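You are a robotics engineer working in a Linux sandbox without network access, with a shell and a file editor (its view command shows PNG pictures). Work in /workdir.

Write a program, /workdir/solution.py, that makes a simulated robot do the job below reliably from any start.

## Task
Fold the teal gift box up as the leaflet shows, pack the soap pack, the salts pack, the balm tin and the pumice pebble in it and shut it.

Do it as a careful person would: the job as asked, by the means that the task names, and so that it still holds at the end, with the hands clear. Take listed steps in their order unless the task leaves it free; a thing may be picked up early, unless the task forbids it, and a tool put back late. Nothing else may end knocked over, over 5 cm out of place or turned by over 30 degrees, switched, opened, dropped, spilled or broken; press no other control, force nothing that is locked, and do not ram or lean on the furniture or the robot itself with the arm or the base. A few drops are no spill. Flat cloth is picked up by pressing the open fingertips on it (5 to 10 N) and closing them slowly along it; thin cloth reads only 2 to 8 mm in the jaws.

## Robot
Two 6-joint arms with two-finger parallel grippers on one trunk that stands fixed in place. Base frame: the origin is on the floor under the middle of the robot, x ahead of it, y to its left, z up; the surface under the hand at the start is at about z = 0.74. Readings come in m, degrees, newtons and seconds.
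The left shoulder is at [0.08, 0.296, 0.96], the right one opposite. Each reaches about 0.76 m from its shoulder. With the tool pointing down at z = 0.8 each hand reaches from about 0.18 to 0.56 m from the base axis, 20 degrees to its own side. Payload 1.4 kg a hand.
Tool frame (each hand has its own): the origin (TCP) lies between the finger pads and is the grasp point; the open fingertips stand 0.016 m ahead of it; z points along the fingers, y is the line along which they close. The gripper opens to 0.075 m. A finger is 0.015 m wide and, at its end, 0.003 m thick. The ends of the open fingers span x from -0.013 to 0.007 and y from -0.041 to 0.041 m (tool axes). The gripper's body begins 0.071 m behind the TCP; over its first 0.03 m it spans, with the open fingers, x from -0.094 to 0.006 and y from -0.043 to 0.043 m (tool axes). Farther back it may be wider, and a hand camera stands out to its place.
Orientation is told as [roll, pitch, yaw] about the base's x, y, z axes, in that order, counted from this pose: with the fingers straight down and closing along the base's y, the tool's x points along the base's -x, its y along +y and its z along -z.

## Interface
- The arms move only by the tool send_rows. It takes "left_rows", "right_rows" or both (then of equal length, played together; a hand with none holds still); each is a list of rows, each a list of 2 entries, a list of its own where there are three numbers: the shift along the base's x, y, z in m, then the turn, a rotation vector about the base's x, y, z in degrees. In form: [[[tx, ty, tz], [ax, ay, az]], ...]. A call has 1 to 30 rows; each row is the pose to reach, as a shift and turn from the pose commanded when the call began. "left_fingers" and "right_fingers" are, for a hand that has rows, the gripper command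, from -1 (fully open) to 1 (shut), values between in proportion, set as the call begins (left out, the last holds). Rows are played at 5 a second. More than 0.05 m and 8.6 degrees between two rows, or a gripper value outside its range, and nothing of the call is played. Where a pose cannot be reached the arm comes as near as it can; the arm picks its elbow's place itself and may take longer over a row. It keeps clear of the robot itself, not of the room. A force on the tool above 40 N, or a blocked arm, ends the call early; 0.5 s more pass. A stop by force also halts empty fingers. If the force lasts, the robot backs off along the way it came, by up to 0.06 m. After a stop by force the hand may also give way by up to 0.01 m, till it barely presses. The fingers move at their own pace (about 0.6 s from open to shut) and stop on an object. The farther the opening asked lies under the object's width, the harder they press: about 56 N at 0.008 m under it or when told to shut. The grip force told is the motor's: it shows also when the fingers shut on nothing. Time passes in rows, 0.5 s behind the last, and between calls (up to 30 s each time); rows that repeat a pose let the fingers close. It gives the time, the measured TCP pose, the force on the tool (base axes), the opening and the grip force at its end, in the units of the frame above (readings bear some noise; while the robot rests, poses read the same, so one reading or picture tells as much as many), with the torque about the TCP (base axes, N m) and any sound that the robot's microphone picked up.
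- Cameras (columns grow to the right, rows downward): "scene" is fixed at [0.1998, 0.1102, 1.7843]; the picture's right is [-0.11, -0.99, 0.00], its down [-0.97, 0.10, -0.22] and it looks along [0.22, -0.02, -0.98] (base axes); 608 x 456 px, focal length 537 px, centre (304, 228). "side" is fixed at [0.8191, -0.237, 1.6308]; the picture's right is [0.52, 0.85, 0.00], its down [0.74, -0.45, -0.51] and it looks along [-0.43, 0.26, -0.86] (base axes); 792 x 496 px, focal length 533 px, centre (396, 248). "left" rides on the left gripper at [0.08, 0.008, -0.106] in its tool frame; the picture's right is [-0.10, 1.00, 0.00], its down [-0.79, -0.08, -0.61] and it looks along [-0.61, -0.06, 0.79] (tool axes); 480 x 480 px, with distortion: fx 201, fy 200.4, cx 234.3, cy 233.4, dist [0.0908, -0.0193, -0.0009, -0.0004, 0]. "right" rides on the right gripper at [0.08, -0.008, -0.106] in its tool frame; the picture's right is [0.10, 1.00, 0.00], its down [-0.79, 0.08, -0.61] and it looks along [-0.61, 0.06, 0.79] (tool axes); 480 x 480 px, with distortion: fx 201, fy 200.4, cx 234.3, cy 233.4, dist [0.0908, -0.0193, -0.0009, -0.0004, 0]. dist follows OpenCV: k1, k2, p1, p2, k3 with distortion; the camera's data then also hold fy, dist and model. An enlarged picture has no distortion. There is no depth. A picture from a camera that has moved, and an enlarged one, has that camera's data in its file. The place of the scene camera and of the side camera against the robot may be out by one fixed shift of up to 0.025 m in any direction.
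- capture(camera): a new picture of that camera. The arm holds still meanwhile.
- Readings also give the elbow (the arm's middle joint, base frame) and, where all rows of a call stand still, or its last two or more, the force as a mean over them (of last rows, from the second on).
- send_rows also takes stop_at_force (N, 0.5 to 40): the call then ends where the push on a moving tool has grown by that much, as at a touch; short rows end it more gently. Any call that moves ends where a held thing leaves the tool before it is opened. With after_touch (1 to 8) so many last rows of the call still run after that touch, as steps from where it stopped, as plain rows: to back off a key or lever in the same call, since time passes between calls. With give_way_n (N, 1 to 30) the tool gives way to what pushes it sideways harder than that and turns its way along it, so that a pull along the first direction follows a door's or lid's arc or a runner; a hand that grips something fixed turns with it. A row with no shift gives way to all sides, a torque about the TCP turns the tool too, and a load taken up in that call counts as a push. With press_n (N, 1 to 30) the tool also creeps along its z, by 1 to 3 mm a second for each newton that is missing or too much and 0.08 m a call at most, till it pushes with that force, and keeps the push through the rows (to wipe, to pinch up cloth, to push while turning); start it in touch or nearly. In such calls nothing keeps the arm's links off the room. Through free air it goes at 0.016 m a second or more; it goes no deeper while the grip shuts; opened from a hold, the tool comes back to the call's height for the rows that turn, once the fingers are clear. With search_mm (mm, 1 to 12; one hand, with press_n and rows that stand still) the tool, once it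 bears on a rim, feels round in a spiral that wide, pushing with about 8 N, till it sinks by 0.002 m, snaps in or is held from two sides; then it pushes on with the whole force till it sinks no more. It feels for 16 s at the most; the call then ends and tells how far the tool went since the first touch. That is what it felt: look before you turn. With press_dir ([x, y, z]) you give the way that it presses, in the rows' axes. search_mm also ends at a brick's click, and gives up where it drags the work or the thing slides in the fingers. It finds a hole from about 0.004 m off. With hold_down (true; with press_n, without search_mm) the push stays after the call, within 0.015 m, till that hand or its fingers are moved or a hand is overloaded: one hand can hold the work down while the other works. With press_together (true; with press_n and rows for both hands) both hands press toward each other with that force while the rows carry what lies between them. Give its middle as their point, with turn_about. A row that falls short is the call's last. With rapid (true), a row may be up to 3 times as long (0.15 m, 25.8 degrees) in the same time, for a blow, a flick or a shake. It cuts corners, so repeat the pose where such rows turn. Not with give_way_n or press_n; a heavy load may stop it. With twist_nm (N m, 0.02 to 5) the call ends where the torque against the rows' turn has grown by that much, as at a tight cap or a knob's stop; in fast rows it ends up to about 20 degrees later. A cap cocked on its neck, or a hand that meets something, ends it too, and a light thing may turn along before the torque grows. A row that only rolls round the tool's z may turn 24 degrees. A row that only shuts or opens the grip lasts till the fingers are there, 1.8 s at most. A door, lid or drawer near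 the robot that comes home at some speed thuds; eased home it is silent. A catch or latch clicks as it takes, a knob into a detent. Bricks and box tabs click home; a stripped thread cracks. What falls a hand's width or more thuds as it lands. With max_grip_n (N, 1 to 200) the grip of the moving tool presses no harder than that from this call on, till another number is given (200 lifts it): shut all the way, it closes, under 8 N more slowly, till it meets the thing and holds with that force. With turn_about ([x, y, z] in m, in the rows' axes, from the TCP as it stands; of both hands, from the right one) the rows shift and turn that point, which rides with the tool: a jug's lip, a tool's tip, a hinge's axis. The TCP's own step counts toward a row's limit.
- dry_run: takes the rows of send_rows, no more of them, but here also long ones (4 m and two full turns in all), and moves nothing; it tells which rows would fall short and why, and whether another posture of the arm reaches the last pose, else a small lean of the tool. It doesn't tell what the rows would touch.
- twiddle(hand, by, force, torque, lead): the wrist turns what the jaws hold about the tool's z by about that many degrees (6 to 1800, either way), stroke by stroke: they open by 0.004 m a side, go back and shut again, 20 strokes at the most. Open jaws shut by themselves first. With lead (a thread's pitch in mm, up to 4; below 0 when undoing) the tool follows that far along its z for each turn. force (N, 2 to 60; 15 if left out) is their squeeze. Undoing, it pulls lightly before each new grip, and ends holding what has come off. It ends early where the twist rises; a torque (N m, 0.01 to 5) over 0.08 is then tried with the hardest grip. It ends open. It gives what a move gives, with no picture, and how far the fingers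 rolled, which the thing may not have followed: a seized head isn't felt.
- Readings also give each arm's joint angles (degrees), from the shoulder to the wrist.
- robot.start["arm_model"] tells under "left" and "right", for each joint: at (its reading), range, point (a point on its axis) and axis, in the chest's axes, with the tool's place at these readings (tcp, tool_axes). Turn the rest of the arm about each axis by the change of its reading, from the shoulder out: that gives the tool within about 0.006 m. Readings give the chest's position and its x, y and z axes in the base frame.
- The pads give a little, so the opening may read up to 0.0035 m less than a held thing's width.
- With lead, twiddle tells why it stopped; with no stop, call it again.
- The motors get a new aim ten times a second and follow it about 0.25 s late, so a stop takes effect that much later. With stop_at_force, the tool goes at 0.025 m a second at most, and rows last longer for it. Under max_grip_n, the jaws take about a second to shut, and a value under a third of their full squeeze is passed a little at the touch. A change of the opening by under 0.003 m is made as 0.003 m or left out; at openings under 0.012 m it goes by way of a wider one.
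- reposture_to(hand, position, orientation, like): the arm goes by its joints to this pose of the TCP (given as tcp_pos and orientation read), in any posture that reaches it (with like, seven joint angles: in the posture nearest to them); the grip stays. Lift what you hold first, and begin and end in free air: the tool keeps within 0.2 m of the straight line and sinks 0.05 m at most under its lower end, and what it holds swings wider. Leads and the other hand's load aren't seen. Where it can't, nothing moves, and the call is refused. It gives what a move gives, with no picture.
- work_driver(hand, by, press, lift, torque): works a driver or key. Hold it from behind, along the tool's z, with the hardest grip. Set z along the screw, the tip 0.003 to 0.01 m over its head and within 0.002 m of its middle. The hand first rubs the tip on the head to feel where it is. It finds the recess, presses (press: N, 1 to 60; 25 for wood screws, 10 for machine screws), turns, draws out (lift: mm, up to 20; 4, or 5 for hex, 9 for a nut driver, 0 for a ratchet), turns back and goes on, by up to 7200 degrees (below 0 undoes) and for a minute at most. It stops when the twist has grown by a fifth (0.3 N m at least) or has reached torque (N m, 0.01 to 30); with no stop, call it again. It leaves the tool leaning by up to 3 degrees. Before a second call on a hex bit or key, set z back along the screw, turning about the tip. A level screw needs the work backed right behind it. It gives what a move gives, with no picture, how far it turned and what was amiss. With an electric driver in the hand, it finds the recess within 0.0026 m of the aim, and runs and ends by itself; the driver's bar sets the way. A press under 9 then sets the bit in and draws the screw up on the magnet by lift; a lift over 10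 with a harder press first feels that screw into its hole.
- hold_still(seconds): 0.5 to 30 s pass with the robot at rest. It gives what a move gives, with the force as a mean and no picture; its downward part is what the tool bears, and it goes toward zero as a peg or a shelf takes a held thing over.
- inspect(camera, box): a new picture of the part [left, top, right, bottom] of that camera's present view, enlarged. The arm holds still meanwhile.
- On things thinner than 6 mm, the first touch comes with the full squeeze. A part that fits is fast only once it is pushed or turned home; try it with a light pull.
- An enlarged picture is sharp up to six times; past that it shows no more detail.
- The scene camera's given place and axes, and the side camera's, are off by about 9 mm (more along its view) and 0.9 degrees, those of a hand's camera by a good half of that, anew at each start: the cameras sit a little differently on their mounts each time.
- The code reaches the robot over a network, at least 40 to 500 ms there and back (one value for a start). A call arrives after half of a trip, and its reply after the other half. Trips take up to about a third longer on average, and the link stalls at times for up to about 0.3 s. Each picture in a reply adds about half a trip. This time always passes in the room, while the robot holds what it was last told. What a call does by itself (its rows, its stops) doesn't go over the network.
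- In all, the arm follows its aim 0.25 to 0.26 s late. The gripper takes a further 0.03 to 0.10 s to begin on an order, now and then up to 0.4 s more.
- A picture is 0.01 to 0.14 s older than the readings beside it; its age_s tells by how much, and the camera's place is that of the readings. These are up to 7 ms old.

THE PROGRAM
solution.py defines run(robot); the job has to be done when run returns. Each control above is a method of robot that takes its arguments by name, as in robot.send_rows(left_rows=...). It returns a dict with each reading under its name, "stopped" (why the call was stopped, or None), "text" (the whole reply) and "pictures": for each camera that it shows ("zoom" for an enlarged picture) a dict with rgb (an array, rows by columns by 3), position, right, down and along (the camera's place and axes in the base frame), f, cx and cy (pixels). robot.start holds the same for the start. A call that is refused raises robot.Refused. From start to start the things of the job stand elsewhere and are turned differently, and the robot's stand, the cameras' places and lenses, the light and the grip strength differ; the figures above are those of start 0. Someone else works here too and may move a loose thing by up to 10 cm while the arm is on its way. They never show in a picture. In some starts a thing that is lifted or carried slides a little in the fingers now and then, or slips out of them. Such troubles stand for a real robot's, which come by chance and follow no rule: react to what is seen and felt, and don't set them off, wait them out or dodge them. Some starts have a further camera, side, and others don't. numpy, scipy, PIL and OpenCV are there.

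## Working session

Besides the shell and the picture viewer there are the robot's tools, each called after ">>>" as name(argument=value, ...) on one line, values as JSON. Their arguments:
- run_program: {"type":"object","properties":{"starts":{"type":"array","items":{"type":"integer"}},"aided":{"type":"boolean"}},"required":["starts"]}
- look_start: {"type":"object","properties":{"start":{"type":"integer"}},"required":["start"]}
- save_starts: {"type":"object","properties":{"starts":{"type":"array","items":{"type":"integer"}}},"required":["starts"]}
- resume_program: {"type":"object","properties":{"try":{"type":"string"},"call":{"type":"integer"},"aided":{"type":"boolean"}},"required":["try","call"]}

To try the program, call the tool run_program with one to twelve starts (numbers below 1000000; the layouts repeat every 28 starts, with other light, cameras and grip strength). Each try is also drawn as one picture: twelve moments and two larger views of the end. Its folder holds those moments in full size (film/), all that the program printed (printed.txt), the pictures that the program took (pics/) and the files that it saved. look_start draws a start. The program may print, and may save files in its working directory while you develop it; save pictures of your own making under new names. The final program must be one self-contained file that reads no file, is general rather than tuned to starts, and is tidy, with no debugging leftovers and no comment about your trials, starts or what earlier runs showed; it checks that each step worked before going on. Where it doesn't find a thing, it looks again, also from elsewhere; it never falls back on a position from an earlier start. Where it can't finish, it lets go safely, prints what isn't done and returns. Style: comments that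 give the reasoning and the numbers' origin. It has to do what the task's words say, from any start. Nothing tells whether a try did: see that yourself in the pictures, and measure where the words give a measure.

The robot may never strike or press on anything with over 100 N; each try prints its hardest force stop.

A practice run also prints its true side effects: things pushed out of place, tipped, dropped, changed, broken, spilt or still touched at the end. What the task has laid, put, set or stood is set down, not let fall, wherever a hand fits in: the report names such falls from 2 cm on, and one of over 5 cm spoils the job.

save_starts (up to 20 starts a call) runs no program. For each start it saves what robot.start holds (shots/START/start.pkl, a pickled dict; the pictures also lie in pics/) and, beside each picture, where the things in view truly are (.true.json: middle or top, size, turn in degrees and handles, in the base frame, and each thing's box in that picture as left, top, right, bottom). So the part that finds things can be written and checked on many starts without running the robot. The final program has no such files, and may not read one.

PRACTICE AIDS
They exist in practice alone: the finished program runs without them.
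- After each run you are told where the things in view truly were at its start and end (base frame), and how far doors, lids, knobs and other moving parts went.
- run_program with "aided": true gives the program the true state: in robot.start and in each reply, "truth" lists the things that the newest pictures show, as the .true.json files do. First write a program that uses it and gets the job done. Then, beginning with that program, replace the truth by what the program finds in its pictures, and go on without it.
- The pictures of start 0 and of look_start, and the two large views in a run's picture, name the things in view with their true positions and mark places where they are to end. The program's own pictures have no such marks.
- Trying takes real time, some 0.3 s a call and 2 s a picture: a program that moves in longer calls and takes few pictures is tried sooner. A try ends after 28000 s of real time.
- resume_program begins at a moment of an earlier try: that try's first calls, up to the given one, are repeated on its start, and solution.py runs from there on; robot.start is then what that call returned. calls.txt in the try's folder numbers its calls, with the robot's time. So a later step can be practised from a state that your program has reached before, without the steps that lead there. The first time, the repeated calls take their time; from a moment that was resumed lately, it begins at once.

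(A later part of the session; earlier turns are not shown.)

View /workdir/pics/m.png

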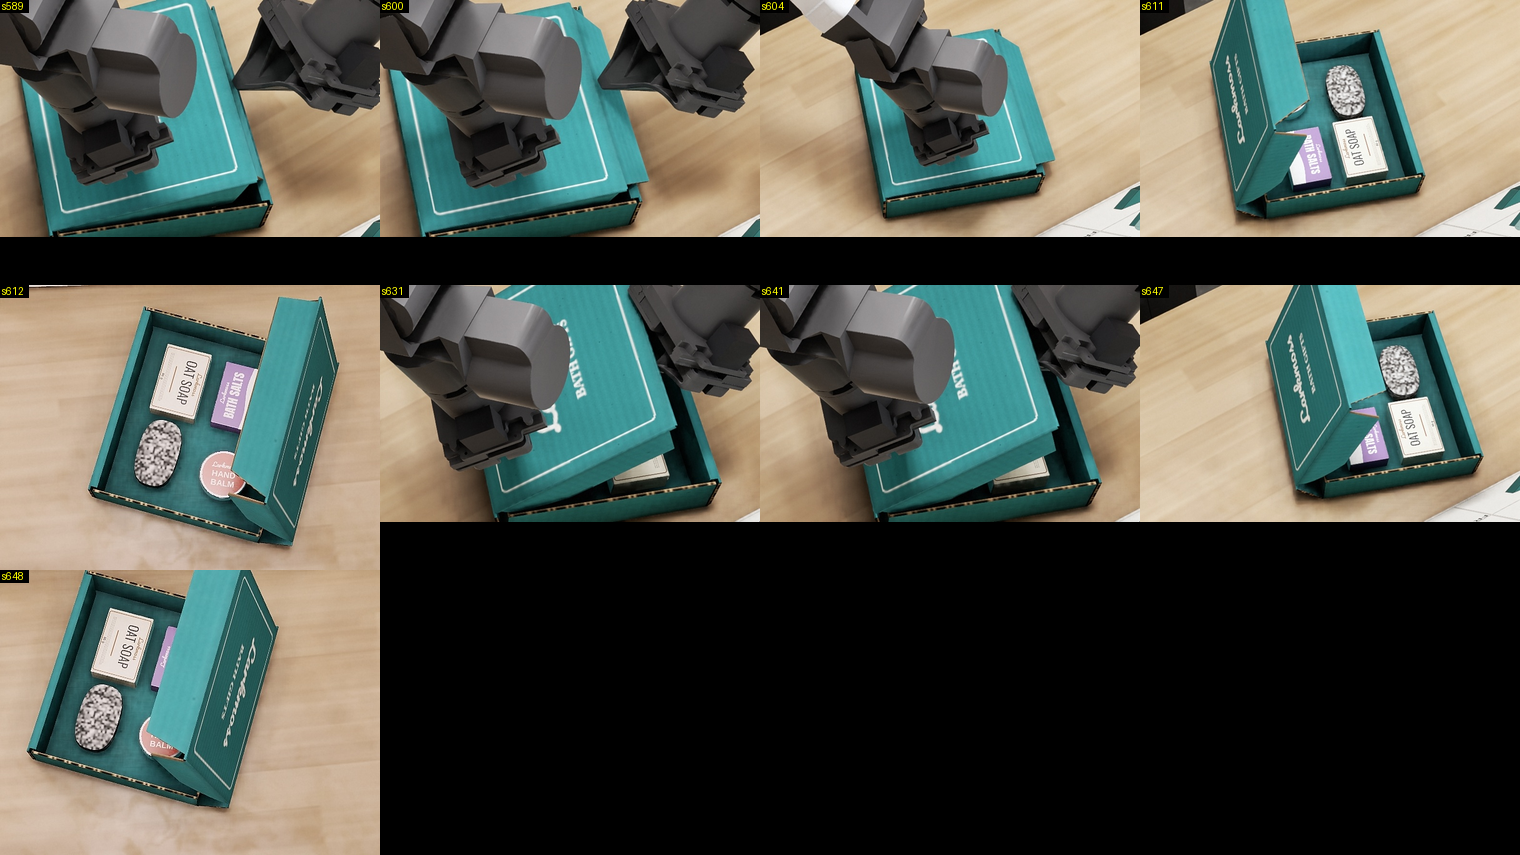

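```bash
cd /workdir && grep -n "^class \|^def \|    def " src/p3.py && sed -n '/^class Lid/,/^class Job/p' src/p3.py && sed -n '/def plan_shut/,$p' src/p3.py
```

```text
9:def shapes(name, angles):
13:def raised(pose, by, pace=0.7):
17:def pressing(pose, newtons):
21:def landing(pose):
27:def eased(way):
34:class Flap:
44:    def __init__(self, box, name, arm, along, facing, lean):
57:    def angle(self):
60:    def ray(self, angle):
63:    def axes(self, rock):
66:    def straddle(self, rock, width, press=0.0, inside=0.0, above=0.0, pace=0.7):
72:    def inner_tip(self):
77:    def by_faces(self, angle, press=0.0, torque=0.0, pace=0.7, box=None):
84:class Front:
89:    def __init__(self, box):
94:    def lifted(self, angle, push=0.0):
99:    def thumb(self, y, z, width, rock=0.0, push=0.0, press=0.0):
105:    def brace(self, x, y, z, width=BRACE, push=0.0, press=0.0):
111:    def ridge(self, y, z, press=0.0):
116:class Lid:
119:    def __init__(self, box):
122:    def axes(self, rock, lean=0.0):
125:    def point(self, wall, lid, along):
129:    def ramp(self, wall, reach=25.0):
134:    def touch(self, wall, lid, along, press=0.0):
138:    def wall(self, above):
142:    def tuck(self, y, z, push=0.0):
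146:    def on_flap(self, lid, flap, push=0.0):
152:class Job:
155:    def __init__(self, robot):
165:    def go(self, arm, *poses, **options):
171:    def sink(self, arm, *poses, **options):
176:    def clamp(self, arm, pose):
184:    def dwell(self):
188:    def rest_pose(self, arm):
191:    def route(self, arm, goal, width):
197:        def column(pose, height):
205:        def across(a, b):
225:    def travel(self, arm, goal, width=OPEN):
232:    def release(self, arm):
240:    def park(self, *arms):
246:    def stand_clear(self):
251:    def obstacles(self, box, but=()):
260:    def room(self, arm, pose, width, obstacles, others=None):
270:    def look(self, arm, slid=0.3, moved=()):
287:    def approach(self, arm, aim, width=OPEN):
297:    def survey(self):
308:    def find_blank(self):
332:    def way_to(self, place):
335:    def berth(self, box):
341:    def places(self):
343:        def cost(place):
351:    def suit(self, plan, good, what):
353:        def merit(place):  # the box won't end exactly there
368:    def carry(self, place):
392:    def stances(self, name, box, leans):
398:    def plan_flap(self, name, box, way=()):
408:            def free(rock):
430:    def plan_fold(self, name, box, most):
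434:            def free(rock):
442:    def bite(self, flap, press):
466:    def stroke(self, flap, press):
492:    def hover(self, flap):
495:    def pry(self, flap):
508:    def start_flap(self, name):
514:    def seize(self, flap):
533:    def let_go(self, flap, angles=range(36, 64, 3), *moved):
541:    def fold_flap(self, name, most, least):
560:    def flatten(self, name, least):
589:    def plan_hold(self, arm, box, work, spots, rocks):
603:    def hold(self, arm, work, spots, rocks=(0,), press=12):
609:    def ear_pose(self, box, name, angle, facing, lean, upright=True):
618:    def plan_ear(self, name, box, most):
623:            def free(angle, above=0):
631:    def turn_ear(self, name, most):
640:            def poses(*ends):
643:            def over(height, pace=0.7):
679:    def pin(self, arm, aim, press):
686:    def plan_roll(self, box):
693:    def lift_front(self, front):
706:    def gather_front(self, front):
723:    def latch_front(self, front):
753:    def roll_front(self):
778:    def lift_lid(self, top, rock):
781:        def way(box):
785:        def plan(box):
800:    def plan_shut(self, box):
807:    def raise_lid(self, lid):
817:        def under(y, above=0.0):
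834:    def stop_front(self, lid):
839:    def straighten_back(self, lid):
841:        def crease(wall, behind=0.0, above=-8.0):
852:    def tuck_flap(self, lid):
879:    def shut(self):
906:    def grip(self, place, yaw, lean):
911:    def opening(self, name, thing):
915:    def margin(self, name, thing):
923:    def plan_pack(self, name, thing, arms):
929:            def best(place, yaws, width, balls):
940:    def pick(self, name, thing):
967:    def pack(self, name):
969:        def held():
972:        def spot(aside=0.0):
1003:    def take_stock(self):
1015:    def look_around(self):
1030:    def pack_all(self):
1045:            def urgency(name):
class Lid:
    """The hands' poses for shutting the lid. The right hand pushes it with closed fingers."""

    def __init__(self, box):
        self.box = box

    def axes(self, rock, lean=0.0):
        return self.box.axes @ turn(EX * rock) @ turn(EY * -lean) @ tool_axes(-EZ, -EX)

    def point(self, wall, lid, along):
        """On the lid's outside, so far from its crease."""
        return self.box.copy({"back wall": wall, "lid": lid}).on("lid", vec(0, -139.5 - along, -1), DOWN).p

    def ramp(self, wall, reach=25.0):
        """The lid's end lies on the back of the leaning fingers, so far from their tips."""
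        axes = self.axes(np.interp(wall, (20, 90), (55, 42)))
        return Pose(self.point(wall, 0, 174) + axes @ vec(0, -8, reach), axes, pace=0.45)

    def touch(self, wall, lid, along, press=0.0):
        """The fingertips on the lid; they stand more upright as it comes down."""
        return pressing(Pose(self.point(wall, lid, along), self.axes(42 - lid / 5), pace=0.25), press)

    def wall(self, above):
        """The left hand holds the front wall."""
        return self.box.pose(vec(0, 88, 30 + above), tool_axes(-EZ, -EX), pace=0.3)

    def tuck(self, y, z, push=0.0):
        """The left hand's closed fingertips, pointing at the front from outside."""
        return Pose(self.box.to_base(vec(0, y, z)), self.axes(-32, 12), np.r_[self.box.axes @ EY * -push, 0, 0, 0], 0.3)

    def on_flap(self, lid, flap, push=0.0):
        """The same on the lid flap's outside, 12 mm from its edge."""
        box = self.box.copy({"back wall": 90, "lid": lid, "lid flap": flap})
        return self.tuck(*box.from_base(box.on("lid flap", vec(0, -340, -2), DOWN).p)[1:], push)


class Job:
    def plan_shut(self, box):
        """The box must also stand clear of the things before they are packed, for they'd shift if it were carried."""
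        lid = Lid(box)
        right = [lid.ramp(8), lid.ramp(60), lid.ramp(90), lid.touch(90, 28, 150), lid.touch(90, 90, 90, 8)]
        left = [lid.wall(0), lid.wall(50), lid.tuck(130, 65), lid.tuck(75, 62)]
        return min(self.right.comfort(right), self.left.comfort(left), self.berth(box) / 2 - 10), lid

    def raise_lid(self, lid):
        """While the left hand holds the box, the right one slips under the lid's end and lifts it past upright."""
        arm, helper = self.right, self.left
        self.park(arm)
        self.approach(helper, lambda: lid.wall(45), 36)
        self.sink(helper, lid.wall(35), lid.wall(5))
        self.go(helper, lid.wall(0), width=0, squeeze=30, wait=3)
        helper.pin = pressing(lid.wall(0), 5)
        where(helper, "pinched")  #D

        def under(y, above=0.0):
            gap = lid.point(self.box["back wall"], self.box["lid"], 174)[2] - TABLE
            return Pose(self.box.to_base(vec(0, y, np.clip(gap / 2, 6, 20) + above)), lid.ramp(0).R, pace=0.2)

        self.approach(arm, lambda: under(-345, 55), 0)
        self.sink(arm, under(-335, 35), under(-335, 10))
        self.go(arm, under(-328), under(-300), wait=1)
        where(arm, "under")  #D
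        self.go(arm, *map(lid.ramp, range(13, 91, 7)))
        where(arm, "up")  #D
        self.go(arm, *[lid.touch(90, angle, 150) for angle in (7, 14, 21, 28, 28, 12)])
        where(arm, "broken")  #D
        self.release(helper)
        self.go(helper, lid.wall(40), lid.tuck(135, 75)._replace(pace=0.7))
        self.stop_front(lid)
        self.go(arm, *[lid.touch(96, angle, 85) for angle in range(11, 60, 6)])

    def stop_front(self, lid):
        """The left fingertips keep the box from sliding away under the right hand's push."""
        self.sink(self.left, lid.tuck(130, 65), lid.tuck(115, 38), width=0)
        self.go(self.left, lid.tuck(97, 35), wait=1)

    def straighten_back(self, lid):
        """Under a lid that has sprung open, the back wall is pushed upright first, or the wings would meet the ears."""
        def crease(wall, behind=0.0, above=-8.0):
            pose = lid.touch(wall, angle, 0)
            return pose._replace(p=pose.p + self.box.axes @ vec(0, -behind, above))

        angle = self.box["lid"]
        self.approach(self.left, lambda: lid.tuck(135, 75), 0)
        self.stop_front(lid)
        self.approach(self.right, lambda: crease(self.box["back wall"], 45, 30), 0)
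        self.go(self.right, crease(self.box["back wall"], 20), crease(100), lid.touch(100, angle, 15), lid.touch(98, angle + 5, 85))
        where(self.right, "straight")  #D

    def tuck_flap(self, lid):
        """With the lid ajar, fold its flap in past the front wall, and lower both. False if it stands on the wall."""
        arm, helper, ajar = self.right, self.left, 69
        self.go(arm, lid.touch(96, 60, 85))
        self.go(helper, lid.tuck(115, 50), lid.tuck(125, 110))
        self.go(arm, lid.touch(96, ajar - 3, 85), wait=1)
        self.box["back wall"], self.box["lid"] = 90, ajar
        view = self.sight.take(helper.name)
        good = self.sight.update([view], 3, [[{"lid": a, "lid flap": b} for a in range(63, 76, 2) for b in range(40, 90, 6)]])
        keep([view], self); where(arm, "ajar %d %.2f" % (good, self.sight.matched))  #D
        ajar, flap = np.clip(self.box["lid"], 63, 73), np.clip(self.box["lid flap"], 40, 80)
        self.sink(helper, raised(lid.on_flap(ajar, flap - 18), 12), lid.on_flap(ajar, flap - 18))
        self.go(helper, *[lid.on_flap(ajar, angle, (angle - flap) / 16) for angle in np.linspace(flap, 112, 5)], wait=1)
        for push in (3, 4.5, 6):
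            where(helper, "tuck")  #D
            if (helper.pose.p - lid.on_flap(ajar, 108).p) @ self.box.axes[:, 1] < 0:
                break
            self.go(helper, lid.on_flap(ajar, 112, push + 1.5), wait=2)
        push = norm(helper.load)
        self.motion.move({arm: [lid.touch(96, angle - 3, 85, 1) for angle in (ajar + 2, 75, 77, 80)],
                          helper: [lid.on_flap(angle, 112, push) for angle in (ajar + 2, 74, 75, 75)]})
        self.go(arm, lid.touch(96, 77, 85, 4), wait=2)
        where(helper, "down"); where(arm, "flap"); snap((0, 50, 50), 300)  #D
        tucked = arm.pose.p[2] < lid.point(90, 78, 85)[2]
        self.go(helper, lid.tuck(125, 70))
        return tucked

    def shut(self):
        """Shut the lid. What keeps it down is its flap, which springs against the front wall's inside."""
        arm, lid = self.right, Lid(self.box)
        for _ in range(ATTEMPTS):
            if self.box["back wall"] + self.box["lid"] < 70:
                self.raise_lid(lid)
            else:
                self.straighten_back(lid)
            if any(self.tuck_flap(lid) for _ in range(2)):
                self.park(self.left)
                self.go(arm, lid.touch(93, 87, 90), lid.touch(93, 87, 90, 5), wait=2)
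                where(arm, "home"); snap((0, 0, 50), 400)  #D
                self.dwell()
                for angle in (90, 86, 80):  #D
                    self.go(arm, lid.touch(90, angle, 90), wait=3); where(arm, "back %d" % angle)  #D
            self.stand_clear()
            self.dwell()
            where(arm, "end"); snap((0, 0, 50), 400); snap((0, 0, 50), 400, "scene"); log(G["an"])  #D
            rests = [(90, 90), *itertools.product(range(5, 90, 7), range(0, 80, 7))]
            self.look(None, 10, [[{"back wall": a, "lid": b} for a, b in rests], shapes("lid flap", range(30, 100, 6))])
            note("looked %.2f" % self.sight.matched); log(self.box.numbers.round())  #D
            if self.box["back wall"] + self.box["lid"] > 172:
                return
        raise GiveUp("the lid does not stay shut")

    # ------------------------------------------------------------------------------------------ packing

    def grip(self, place, yaw, lean):
        """A thing between the pads, with the fingertips 5 mm above what it lies on."""
        axes = turn(EZ * yaw) @ turn(EY * lean) @ tool_axes(-EZ, EX)
        return Pose(place + EZ * 12 + axes @ vec(4, 0, 7), axes)

    def opening(self, name, thing):
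        """In the box, the jaws have less room."""
        return THINGS[name][1] + 15 if self.margin(name, thing) > -30 else OPEN

    def margin(self, name, thing):
        """By how much a thing keeps within its own quarter of the floor, and clear of the lid's wings and flap."""
        length, width = THINGS[name]
        yaw = 0 if length == width else thing.yaw - self.box.numbers[2]
        half = np.abs(turn(EZ * yaw)[:2, :2]) @ (length, width) / 2
        middle = self.box.from_base(thing.place)[:2] * np.sign(SPOTS[name])
        return min(*(middle - half + 1), *((89, 72) - middle - half))

    def plan_pack(self, name, thing, arms):
        """Which arm takes a thing across its width, and which way round it sets it down: (room, plan)."""
        plans, spot = [], self.box.to_base(vec(*SPOTS[name], CARD))
        obstacles, card = self.obstacles(self.box, [name]), self.obstacles(self.box, THINGS)
        turns = range(0, 360, 30 if name == "balm tin" else 180)
        for arm, lean in itertools.product(arms, (0, 15, 30, 42)):
            def best(place, yaws, width, balls):
                rooms = [min(self.room(arm, self.grip(place, yaw, lean), width, balls) + 5,
                             arm.comfort([raised(self.grip(place, yaw, lean), 75)])) for yaw in yaws]
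                return max(rooms), yaws[np.argmax(rooms)]

            here, take = best(thing.place, [thing.yaw + each for each in turns], self.opening(name, thing), obstacles)
            there, put = best(spot, [self.box.numbers[2] + each for each in (0, 180)], THINGS[name][1] + 10, card)
            merit = min(here, 8) + min(there, 3) - 0.1 * lean - 0.002 * norm(thing.place - arm.base)
            plans.append((merit, (arm, lean, take, put)))
        return max(plans, key=lambda plan: plan[0])

    def pick(self, name, thing):
        """Take a thing, after finding it again from above: it may have been moved. Gives the plan, or None."""
        arm, lean, yaw, put = self.plan_pack(name, thing, self.arms)[1]
        self.travel(arm, raised(self.grip(thing.place, yaw, lean), 85))
        view = self.sight.take(arm.name)
        arm.trim()
        self.sight.update([view])
        near = [each for each in find_things(view, thing.place[:2], (110, 110), 1.5, thing.place[2] > TABLE).values()
                if norm(each.place - thing.place) < 22]
        keep([view], self); seen({name: near[0]} if near else {})  #D
        if not near:  # the scene camera's word will do, if it still sees the thing there
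            self.travel(arm, self.rest_pose(arm))
            self.take_stock()
            near = [each for each in self.things.values() if norm(each.place - thing.place) < 6]
            if not near:
                return None
            self.travel(arm, raised(self.grip(thing.place, yaw, lean), 70))
        if name != "balm tin":
            yaw += (near[0].yaw - thing.yaw + 90) % 180 - 90
        pose = self.grip(near[0].place, yaw, lean)
        self.sink(arm, raised(pose, 55), raised(pose, 30), width=self.opening(name, thing))
        self.go(arm, raised(pose, 24, 0.1), raised(pose, 0, 0.2), wait=1)
        if arm.pose.p[2] < pose.p[2] + 10:  # else a finger stands on something
            self.go(arm, pose, width=0, squeeze=GENTLE, wait=6)
        where(arm, "took")  #D
        return arm, lean, put

    def pack(self, name):
        """Move a thing to its spot in the box, as low as what lies between allows. False if it didn't get there."""
        def held():
            return arm.width > THING_HEIGHT - 6 and arm.squeeze > GENTLE / 3

        def spot(aside=0.0):
            return self.grip(self.box.to_base(vec(*SPOTS[name], CARD) * vec(1 + aside, 1, 1)), yaw, lean)

        plan = self.pick(name, self.things[name])
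        if plan is None:
            return False
        arm, lean, yaw = plan
        obstacles, start, poses = self.obstacles(self.box, [name]), arm.goal, []
        for part in np.linspace(0, 1, 16):  # the wrist turns the way round that its joints can go
            axes = arm.chain(arm.solve(start) * (1 - part) + arm.solve(spot()) * part)[0].R
            place = start.p + (spot().p - start.p) * part
            near = obstacles[norm(obstacles[:, :2] - place[:2]) < 85]
            top = max((near[:, 2] + near[:, 3]).max(initial=0), TABLE)
            poses.append(Pose(vec(*place[:2], top + 18), self.grip(place, atan2(axes[1, 0], axes[0, 0]), lean).R))
        done = False
        if held() and self.go(arm, *poses, wait=1) and held() and self.look(None, 2):
            where(arm, "brought")  #D
            for aside in (0, 0.2, 0.4):  # a thing that has slid in the jaws may come down on its neighbour
                self.sink(arm, raised(spot(aside), 52, 0.3), raised(spot(aside), 30))
                self.go(arm, raised(spot(aside), 24, 0.1), raised(spot(aside), -2, 0.12), wait=1)
                done = held() and arm.pose.p[2] < spot().p[2] + 14
                where(arm, "put")  #D
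                if done or not held():
                    break
        if held() and not done:  # back to where it lay
            self.travel(arm, raised(start, 40), None)
            self.go(arm, raised(start, -2, 0.15), wait=1)
        self.go(arm, raised(arm.pose, 0), width=min(max(arm.width, THINGS[name][1]) + 10, OPEN), wait=2)
        self.go(arm, raised(arm.goal, 30, 0.3), raised(arm.goal, 60))
        return done

    def take_stock(self):
        """Find the things on the table, and those on the card: in the box, or fallen onto the lid."""
        self.survey()
        self.look(None, 2)
        view = self.sight.take("scene", self.box.outlines())
        strays, self.things = self.things, find_things(view, self.box.to_base(EY * -110)[:2], (190, 260), 1.5, True)
        for name, thing in sorted(strays.items(), key=lambda item: item[0] in self.things):
            # One that has fallen on its back may look like another.
            names = [each for each in (name, *THINGS) if each not in self.things]
            self.things.update(dict.fromkeys(names[:1], thing))
        seen(self.things); note(" ".join("%s:%.0f" % (n[:2], self.margin(n, t)) for n, t in self.things.items()))  #D

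    def look_around(self):
        """Look for the missing things with the hands' cameras, and failing that, under the lid."""
        known = len(self.things)
        for arm in self.arms:
            for x, y in ((270, 480), (420, 340), (400, 130)):
                self.travel(arm, Pose(vec(x, y * arm.side, 920), DOWN))
                for name, thing in find_things(self.sight.take(arm.name), arm.pose.p[:2], (220, 200), 2).items():
                    if all(norm(thing.place - other.place) > 35 for other in self.things.values()):
                        self.things.setdefault(name, thing)
            self.park(arm)
        note("looked around"); seen(self.things)  #D
        if len(self.things) == known and self.box.origin[1] < 130:
            self.carry(self.box.numbers[:3] + vec(0, 45, 0))
            self.take_stock()

    def pack_all(self):
        """Set each thing down in the box, and again if it then lies in the way of another or of the lid."""
        tries, packed, carries = dict.fromkeys(THINGS, 0), set(), 0
        for _ in range(16):
            self.take_stock()
            packed -= {name for name, thing in self.things.items() if self.margin(name, thing) < -min(2 * tries[name], 8)}
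            if len(packed) == len(THINGS):
                return
            if not set(self.things) - packed or len(self.things) < len(THINGS) and not any(tries.values()):
                self.look_around()
            if carries < 3 and self.plan_shut(self.box)[0] < (-6 if packed else 4):
                carries += 1
                self.suit(self.plan_shut, 8, "lid")
                continue

            def urgency(name):
                thing = self.things[name]
                return self.plan_pack(name, thing, self.arms)[0] + 30 * (thing.place[2] > TABLE) - 8 * tries[name]

            name = max(set(self.things) - packed, key=urgency, default=None)
            if name:
                note("pack %s %.0f" % (name, urgency(name)))  #D
                tries[name] += 1
                if self.pack(name):
                    packed.add(name)
                    G.setdefault("packed", set()).add(name)  #D
        raise GiveUp("not packed: " + ", ".join(sorted(set(THINGS) - packed)))
```

```bash
cd /workdir; cat src/p1.py | sed -n 1,305p
```

```text
"""Fold the teal gift box, pack the four things in it and shut it.

Units are mm, degrees and newtons (torques in N m); they are changed only where the robot is spoken to.
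The box frame lies on the table under the middle of the box's floor: X points to the side that is farther
from the robot, Y to the front wall, Z up.
"""
import itertools
from collections import namedtuple

import cv2
import numpy as np
from scipy.optimize import least_squares
from scipy.spatial.transform import Rotation

TABLE = 740.0
CARD = 3.0  # thickness of the blank
OPEN = 75.0  # widest opening of the jaws
TIP = np.array([0, 0, 16.0])  # poses here are those of the fingertips, which stand this far ahead of the TCP
EX, EY, EZ = np.eye(3)
DOWN = np.diag([-1.0, 1, -1])  # tool axes at roll = pitch = yaw = 0


class GiveUp(Exception):
    """The job can't be carried on."""


# ---------------------------------------------------------------------------------------------- geometry

def vec(*values):
    return np.array(values, float)


def sin(angle):
    return np.sin(np.radians(angle))


def cos(angle):
    return np.cos(np.radians(angle))


def atan2(y, x):
    return np.degrees(np.arctan2(y, x))


def norm(v):
    return np.linalg.norm(v, axis=-1)


def unit(v):
    return v / (norm(v)[..., None] + 1e-12)


def cross(a, b):
    return a[..., [1, 2, 0]] * b[..., [2, 0, 1]] - a[..., [2, 0, 1]] * b[..., [1, 2, 0]]


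def heading(angle):
    return vec(cos(angle), sin(angle), 0)


def turn(rotvec):
    return cv2.Rodrigues(np.radians(rotvec))[0]


def turn_of(matrix):
    return Rotation.from_matrix(matrix).as_rotvec(degrees=True)


def tool_axes(z, x):
    """Orientation with the fingers along z and the camera's side towards x."""
    z = unit(z)
    x = unit(x - z * (z @ x))
    return np.column_stack([x, cross(z, x), z])


# A waypoint: fingertips, tool axes, force and torque to exert, and speed as a part of the longest row.
Pose = namedtuple("Pose", "p R load pace", defaults=(np.zeros(6), 0.7))


# -------------------------------------------------------------------------------------------------- arms

def ball_row(a, b, radii, count):
    return np.column_stack([np.linspace(a, b, count), np.linspace(*np.broadcast_to(radii, 2), count)])


def gap(a, b):
    """Least distance between two sets of balls (rows of x, y, z, radius)."""
    return (norm(a[:, None, :3] - b[None, :, :3]) - a[:, None, 3] - b[None, :, 3]).min()


# The hand as balls in tool axes, measured in pictures of it: motor, camera stalk, camera and slide rail.
PALM = np.vstack([ball_row([-44, 0, -190], [-44, 0, -115], 33, 4), ball_row([-20, 0, -140], [65, 0, -135], 8, 6),
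                  [[86, 0, -133, 25]]] + [ball_row([x, -34, -92], [x, 34, -92], 13, 4) for x in (-6, -44, -82)])
# A finger is a triangular plate with a flat pad at y = 0; its edge on the camera's side is straight.
FINGER = np.vstack([ball_row([2, 1, -3], [1, 4, -26], (3, 5), 5), ball_row([-4, 1, -3], [-19, 4, -26], (3, 5), 5),
                    ball_row([-1, 6, -34], [-8, 15, -70], (7, 15), 4),
                    ball_row([-22, 6, -34], [-42, 15, -70], (7, 15), 4), [[-75, 15, -77, 13]]])

HAND_ABOVE_TIPS = np.vstack([PALM, FINGER, FINGER])[:, 2] < -50


def hand_balls(pose, width):
    finger = FINGER + [0, width / 2, 0, 0]
    balls = np.vstack([PALM, finger, finger * [1, -1, 1, 1]])
    balls[:, :3] = balls[:, :3] @ pose.R.T + pose.p
    return balls


class Arm:
    """Kinematics and state of one arm. Joints: swing, shoulder, elbow, wrist pitch, wrist lean, roll."""

    # Sizes and ranges from robot.start["arm_model"]. The elbow is kept from stretching fully, where the
    # robot's own solver could flip it.
    UPPER, FORE, LINK, CRANK = 264.0, 252.3, 74.0, 13.76
    WRIST = vec(-44, 0, -182.3)
    LOW, HIGH = vec(-145, -87, 20, -87, -80, -117), vec(145, 117, 174, 87, 80, 117)
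    # The joints act as springs (N m per radian) and stick within a band of their aim (degrees).
    STIFFNESS = vec(80, 80, 80, 10, 10, 10)
    STICKING = vec(0.42, 1.5, 0.8, 1.0, 0.85, 0.8)
    DROOP = vec(0, 0.2, 0.1, 0, 0, 0)
    # The robot keeps these balls round palm and camera off its body; dry_run tells where it begins to refuse.
    GUARD = np.array([[-41.0, 0, -75, 85], [85, 0, -127, 32]])

    def __init__(self, name, reply):
        self.name = name
        self.side = 1 if name == "left" else -1
        self.mount = vec(*reply["chest position"]) * 1000 + vec(60, 300 * self.side, 0)
        # True joint angles less the read ones, and what the arm's flexing adds; both kept up by the hand camera.
        self.offset, self.shift = np.zeros(6), np.zeros(3)
        self.pin = None  # the pose in which this arm holds the box down, if it does
        self.read(reply)
        self.restart()

    def read(self, reply):
        axes = Rotation.from_euler("xyz", reply[self.name + "_orientation"], degrees=True).as_matrix() @ DOWN
        self.joints = self.solve(Pose(vec(*reply[self.name + "_tcp_pos"]) * 1000 + self.shift + axes @ TIP, axes))
        self.width, self.squeeze = reply[self.name + "_gripper_width"] * 1000, reply[self.name + "_gripper_force"]

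    def restart(self):
        """Take the measured pose as the commanded one, as the robot does with both arms after a stop."""
        self.command = self.aim = self.joints
        self.sense = np.zeros(6)
        self.load = np.zeros(6)
        self.doubt = 1.0

    def trim(self, part=None):
        """At rest in free air, what the arm misses its aim by is an error in the reckoned command: all of it after
        a stop or a slow descent, and else in part, as the joints stick unevenly."""
        if self.slack(self.aim) > 3 and self.aim[2] > 35:  # not where the robot may have fallen short of the command
            miss, self.doubt = (self.joints - self.aim) * (part or self.doubt), max(self.doubt / 2, 0.3)
            self.command, self.aim = self.command + miss, self.aim + miss

    @property
    def base(self):
        return self.mount + self.shift

    @property
    def pose(self):
        return self.chain(self.joints + self.offset)[0]

    @property
    def goal(self):
        return self.chain(self.aim + self.offset)[0]._replace(load=self.load)

    def chain(self, q):
        """The tool's pose, and each joint's axis with a point on it."""
        out, across = heading(q[0]), heading(q[0] + 90)
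        points = [self.base, self.base + 20 * out]
        for length, pitch in ((self.UPPER, q[1]), (self.FORE, q[1] + q[2] - self.CRANK), (self.LINK, q[1:4].sum())):
            along = out * sin(pitch) + EZ * cos(pitch)
            points.append(points[-1] + length * along)
        x = cross(across, along)
        z = along * cos(q[4]) + across * sin(q[4])
        axes = tool_axes(z, x * cos(q[5]) + cross(z, x) * sin(q[5]))
        pose = Pose(points[-1] - axes @ self.WRIST, axes)
        return pose, np.array([EZ, across, across, across, -x, z]), np.array(points + points[-1:])

    def solve(self, pose):
        """Joint angles for a pose; out of reach, the elbow's angle falls below its range."""
        wrist = pose.p + pose.R @ self.WRIST - self.base
        swing = atan2(wrist[1], wrist[0])
        out, z = heading(swing), pose.R[:, 2]
        pitch = atan2(z @ out, z[2]) % 360
        u = vec(wrist @ out - 20, wrist[2]) - self.LINK * vec(sin(pitch), cos(pitch))
        c = (u @ u - self.UPPER ** 2 - self.FORE ** 2) / (2 * self.UPPER * self.FORE)
        bend = np.degrees(np.arccos(np.clip(c, -1, cos(4))))
        shoulder = atan2(*u) - atan2(self.FORE * sin(bend), self.UPPER + self.FORE * cos(bend))
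        x = out * cos(pitch) - EZ * sin(pitch)
        return vec(swing, shoulder, bend + self.CRANK, pitch - shoulder - bend - self.CRANK,
                   np.degrees(np.arcsin(z @ heading(swing + 90))), atan2(cross(x, pose.R[:, 0]) @ z, x @ pose.R[:, 0]))

    def slack(self, q):
        return min((q - self.LOW).min(), (self.HIGH - q).min())

    def balls(self, q, width):
        """Upper arm (the first five), forearm, wrist and hand."""
        pose, axes, points = self.chain(q)
        fore, back = turn(axes[1] * self.CRANK) @ unit(points[3] - points[2]), axes[4]
        return np.vstack([ball_row(points[1], points[2], 42, 5), ball_row(points[3] - 245 * fore, points[3], 37, 7),
                          ball_row(points[3] + 30 * back, points[4] + 40 * back, 32, 3),
                          [[*(points[4] + 70 * back), 38]], hand_balls(pose, width)])

    def present_balls(self):
        return self.balls(self.joints + self.offset, self.width)

    def clearance(self, q, width, obstacles=None):
        """Room left to the crossbar that carries the arms, and to some balls."""
        balls, pose = self.balls(q, width), self.chain(q)[0]
        guarded = np.vstack([balls[5:], np.column_stack([self.GUARD[:, :3] @ pose.R.T + pose.p, self.GUARD[:, 3]])])
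        outside = np.maximum(np.abs(guarded[:, :3] - self.shift - [0, 0, 855]) - [150, 420, 38], 0)
        room = (norm(outside) - guarded[:, 3]).min()
        return room if obstacles is None else min(room, gap(balls, obstacles) - 5)

    def comfort(self, poses, width=OPEN, obstacles=None):
        """Degrees of joint travel or mm of room, whichever is less, to spare over some poses."""
        qs = [self.solve(pose) for pose in poses]
        spare = min(self.slack(q - self.offset) for q in qs)
        if spare < 0:
            return spare
        return min(spare, *(self.clearance(q - self.offset + self.wound(q, pose.load), width, obstacles) - 10
                            for q, pose in zip(qs, poses)))

    def wound(self, q, load):
        """How far the joints' springs must be wound up for the tool to exert a load."""
        pose, axes, points = self.chain(q)
        return np.degrees((cross(axes, pose.p - points) @ load[:3] / 1000 + axes @ load[3:]) / self.STIFFNESS)

    def order(self, q, load):
        """The joint command that brings the true joints to q and makes the tool exert the load there."""
        aim = q - self.offset
        self.sense = np.clip(self.sense + (aim - self.aim) / 0.2, -1, 1)  # friction turns over within 0.4 degrees
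        self.aim, self.load = aim, load
        command = aim + self.STICKING * self.sense - self.DROOP + self.wound(q, load)
        return np.clip(command, self.LOW - [0, 0, 3, 0, 0, 0], self.HIGH)


class Motion:
    """Turns waypoints into rows."""

    ROW_MM, ROW_DEGREES = 46.0, 8.2  # a little under the limits of send_rows
    ROW_NEWTONS = 10.0

    def __init__(self, robot):
        self.robot = robot
        self.left, self.right = self.arms = [Arm(name, robot.start) for name in ("left", "right")]
        self.clicks = 0  # heard so far

    def other(self, arm):
        return self.right if arm is self.left else self.left

    def rows_between(self, a, b):
        return max(norm(b.p - a.p) / self.ROW_MM, norm(turn_of(b.R @ a.R.T)) / self.ROW_DEGREES,
                   norm(b.load - a.load) / self.ROW_NEWTONS)

    def move(self, paths, **options):
        """Straight lines through each arm's waypoints, the arms in step. False if the call was cut short."""
        last = {arm: arm.goal for arm in paths}
        tracks = {arm: [] for arm in paths}
        for i in range(max(map(len, paths.values()))):
            goals = {arm: path[min(i, len(path) - 1)] for arm, path in paths.items()}
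            count = int(max(self.rows_between(last[arm], b) / b.pace for arm, b in goals.items())) + 1
            for arm, b in goals.items():
                a = last[arm]
                swing = turn_of(b.R @ a.R.T)
                for part in np.arange(1, count + 1) / count:
                    q = arm.solve(Pose(a.p + (b.p - a.p) * part, turn(swing * part) @ a.R))
                    tracks[arm].append((q, a.load + (b.load - a.load) * part))
            last = goals
        return self.play(tracks, **options)

    def play(self, tracks, width=None, squeeze=200, wait=0):
        """Run through lists of (true joint angles, load). The jaws start for the width as the call begins."""
        commands = {arm: [arm.command] for arm in tracks}
        for i in range(max(map(len, tracks.values())) + wait):
            orders = {arm: arm.order(*track[min(i, len(track) - 1)]) for arm, track in tracks.items()}
            count = 1 + int(max(self.rows_between(arm.chain(commands[arm][-1])[0], arm.chain(q)[0])
                                for arm, q in orders.items()))
            for arm, q in orders.items():
                commands[arm] += list(np.linspace(commands[arm][-1], q, count + 1)[1:])
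        for first in range(1, max(map(len, commands.values())), 30):
            call = {}
            for arm, qs in commands.items():
                a = arm.chain(arm.command)[0]
                poses = [arm.chain(q)[0] for q in qs[first:first + 30]]
                call[arm.name + "_rows"] = [[((b.p - a.p - (b.R - a.R) @ TIP) / 1000).tolist(),
                                             turn_of(b.R @ a.R.T).tolist()] for b in poses]
                if width is not None and first == 1:
                    call[arm.name + "_fingers"] = float(np.clip(1 - 2 * width / OPEN, -1, 1))
                    call["max_grip_n"] = squeeze
            reply = self.robot.send_rows(**call)
            self.clicks += reply["text"].count("click")
            cut = False
            for arm in self.arms:
                arm.read(reply)
                if arm in tracks:
                    arm.command = commands[arm][first:first + 30][-1]
                if reply["stopped"] or arm.name + " hand out of reach" in reply["text"]:
                    arm.restart()
                    cut = True
            if cut:
                return False
        track_log(tracks)  #D
        return True
```

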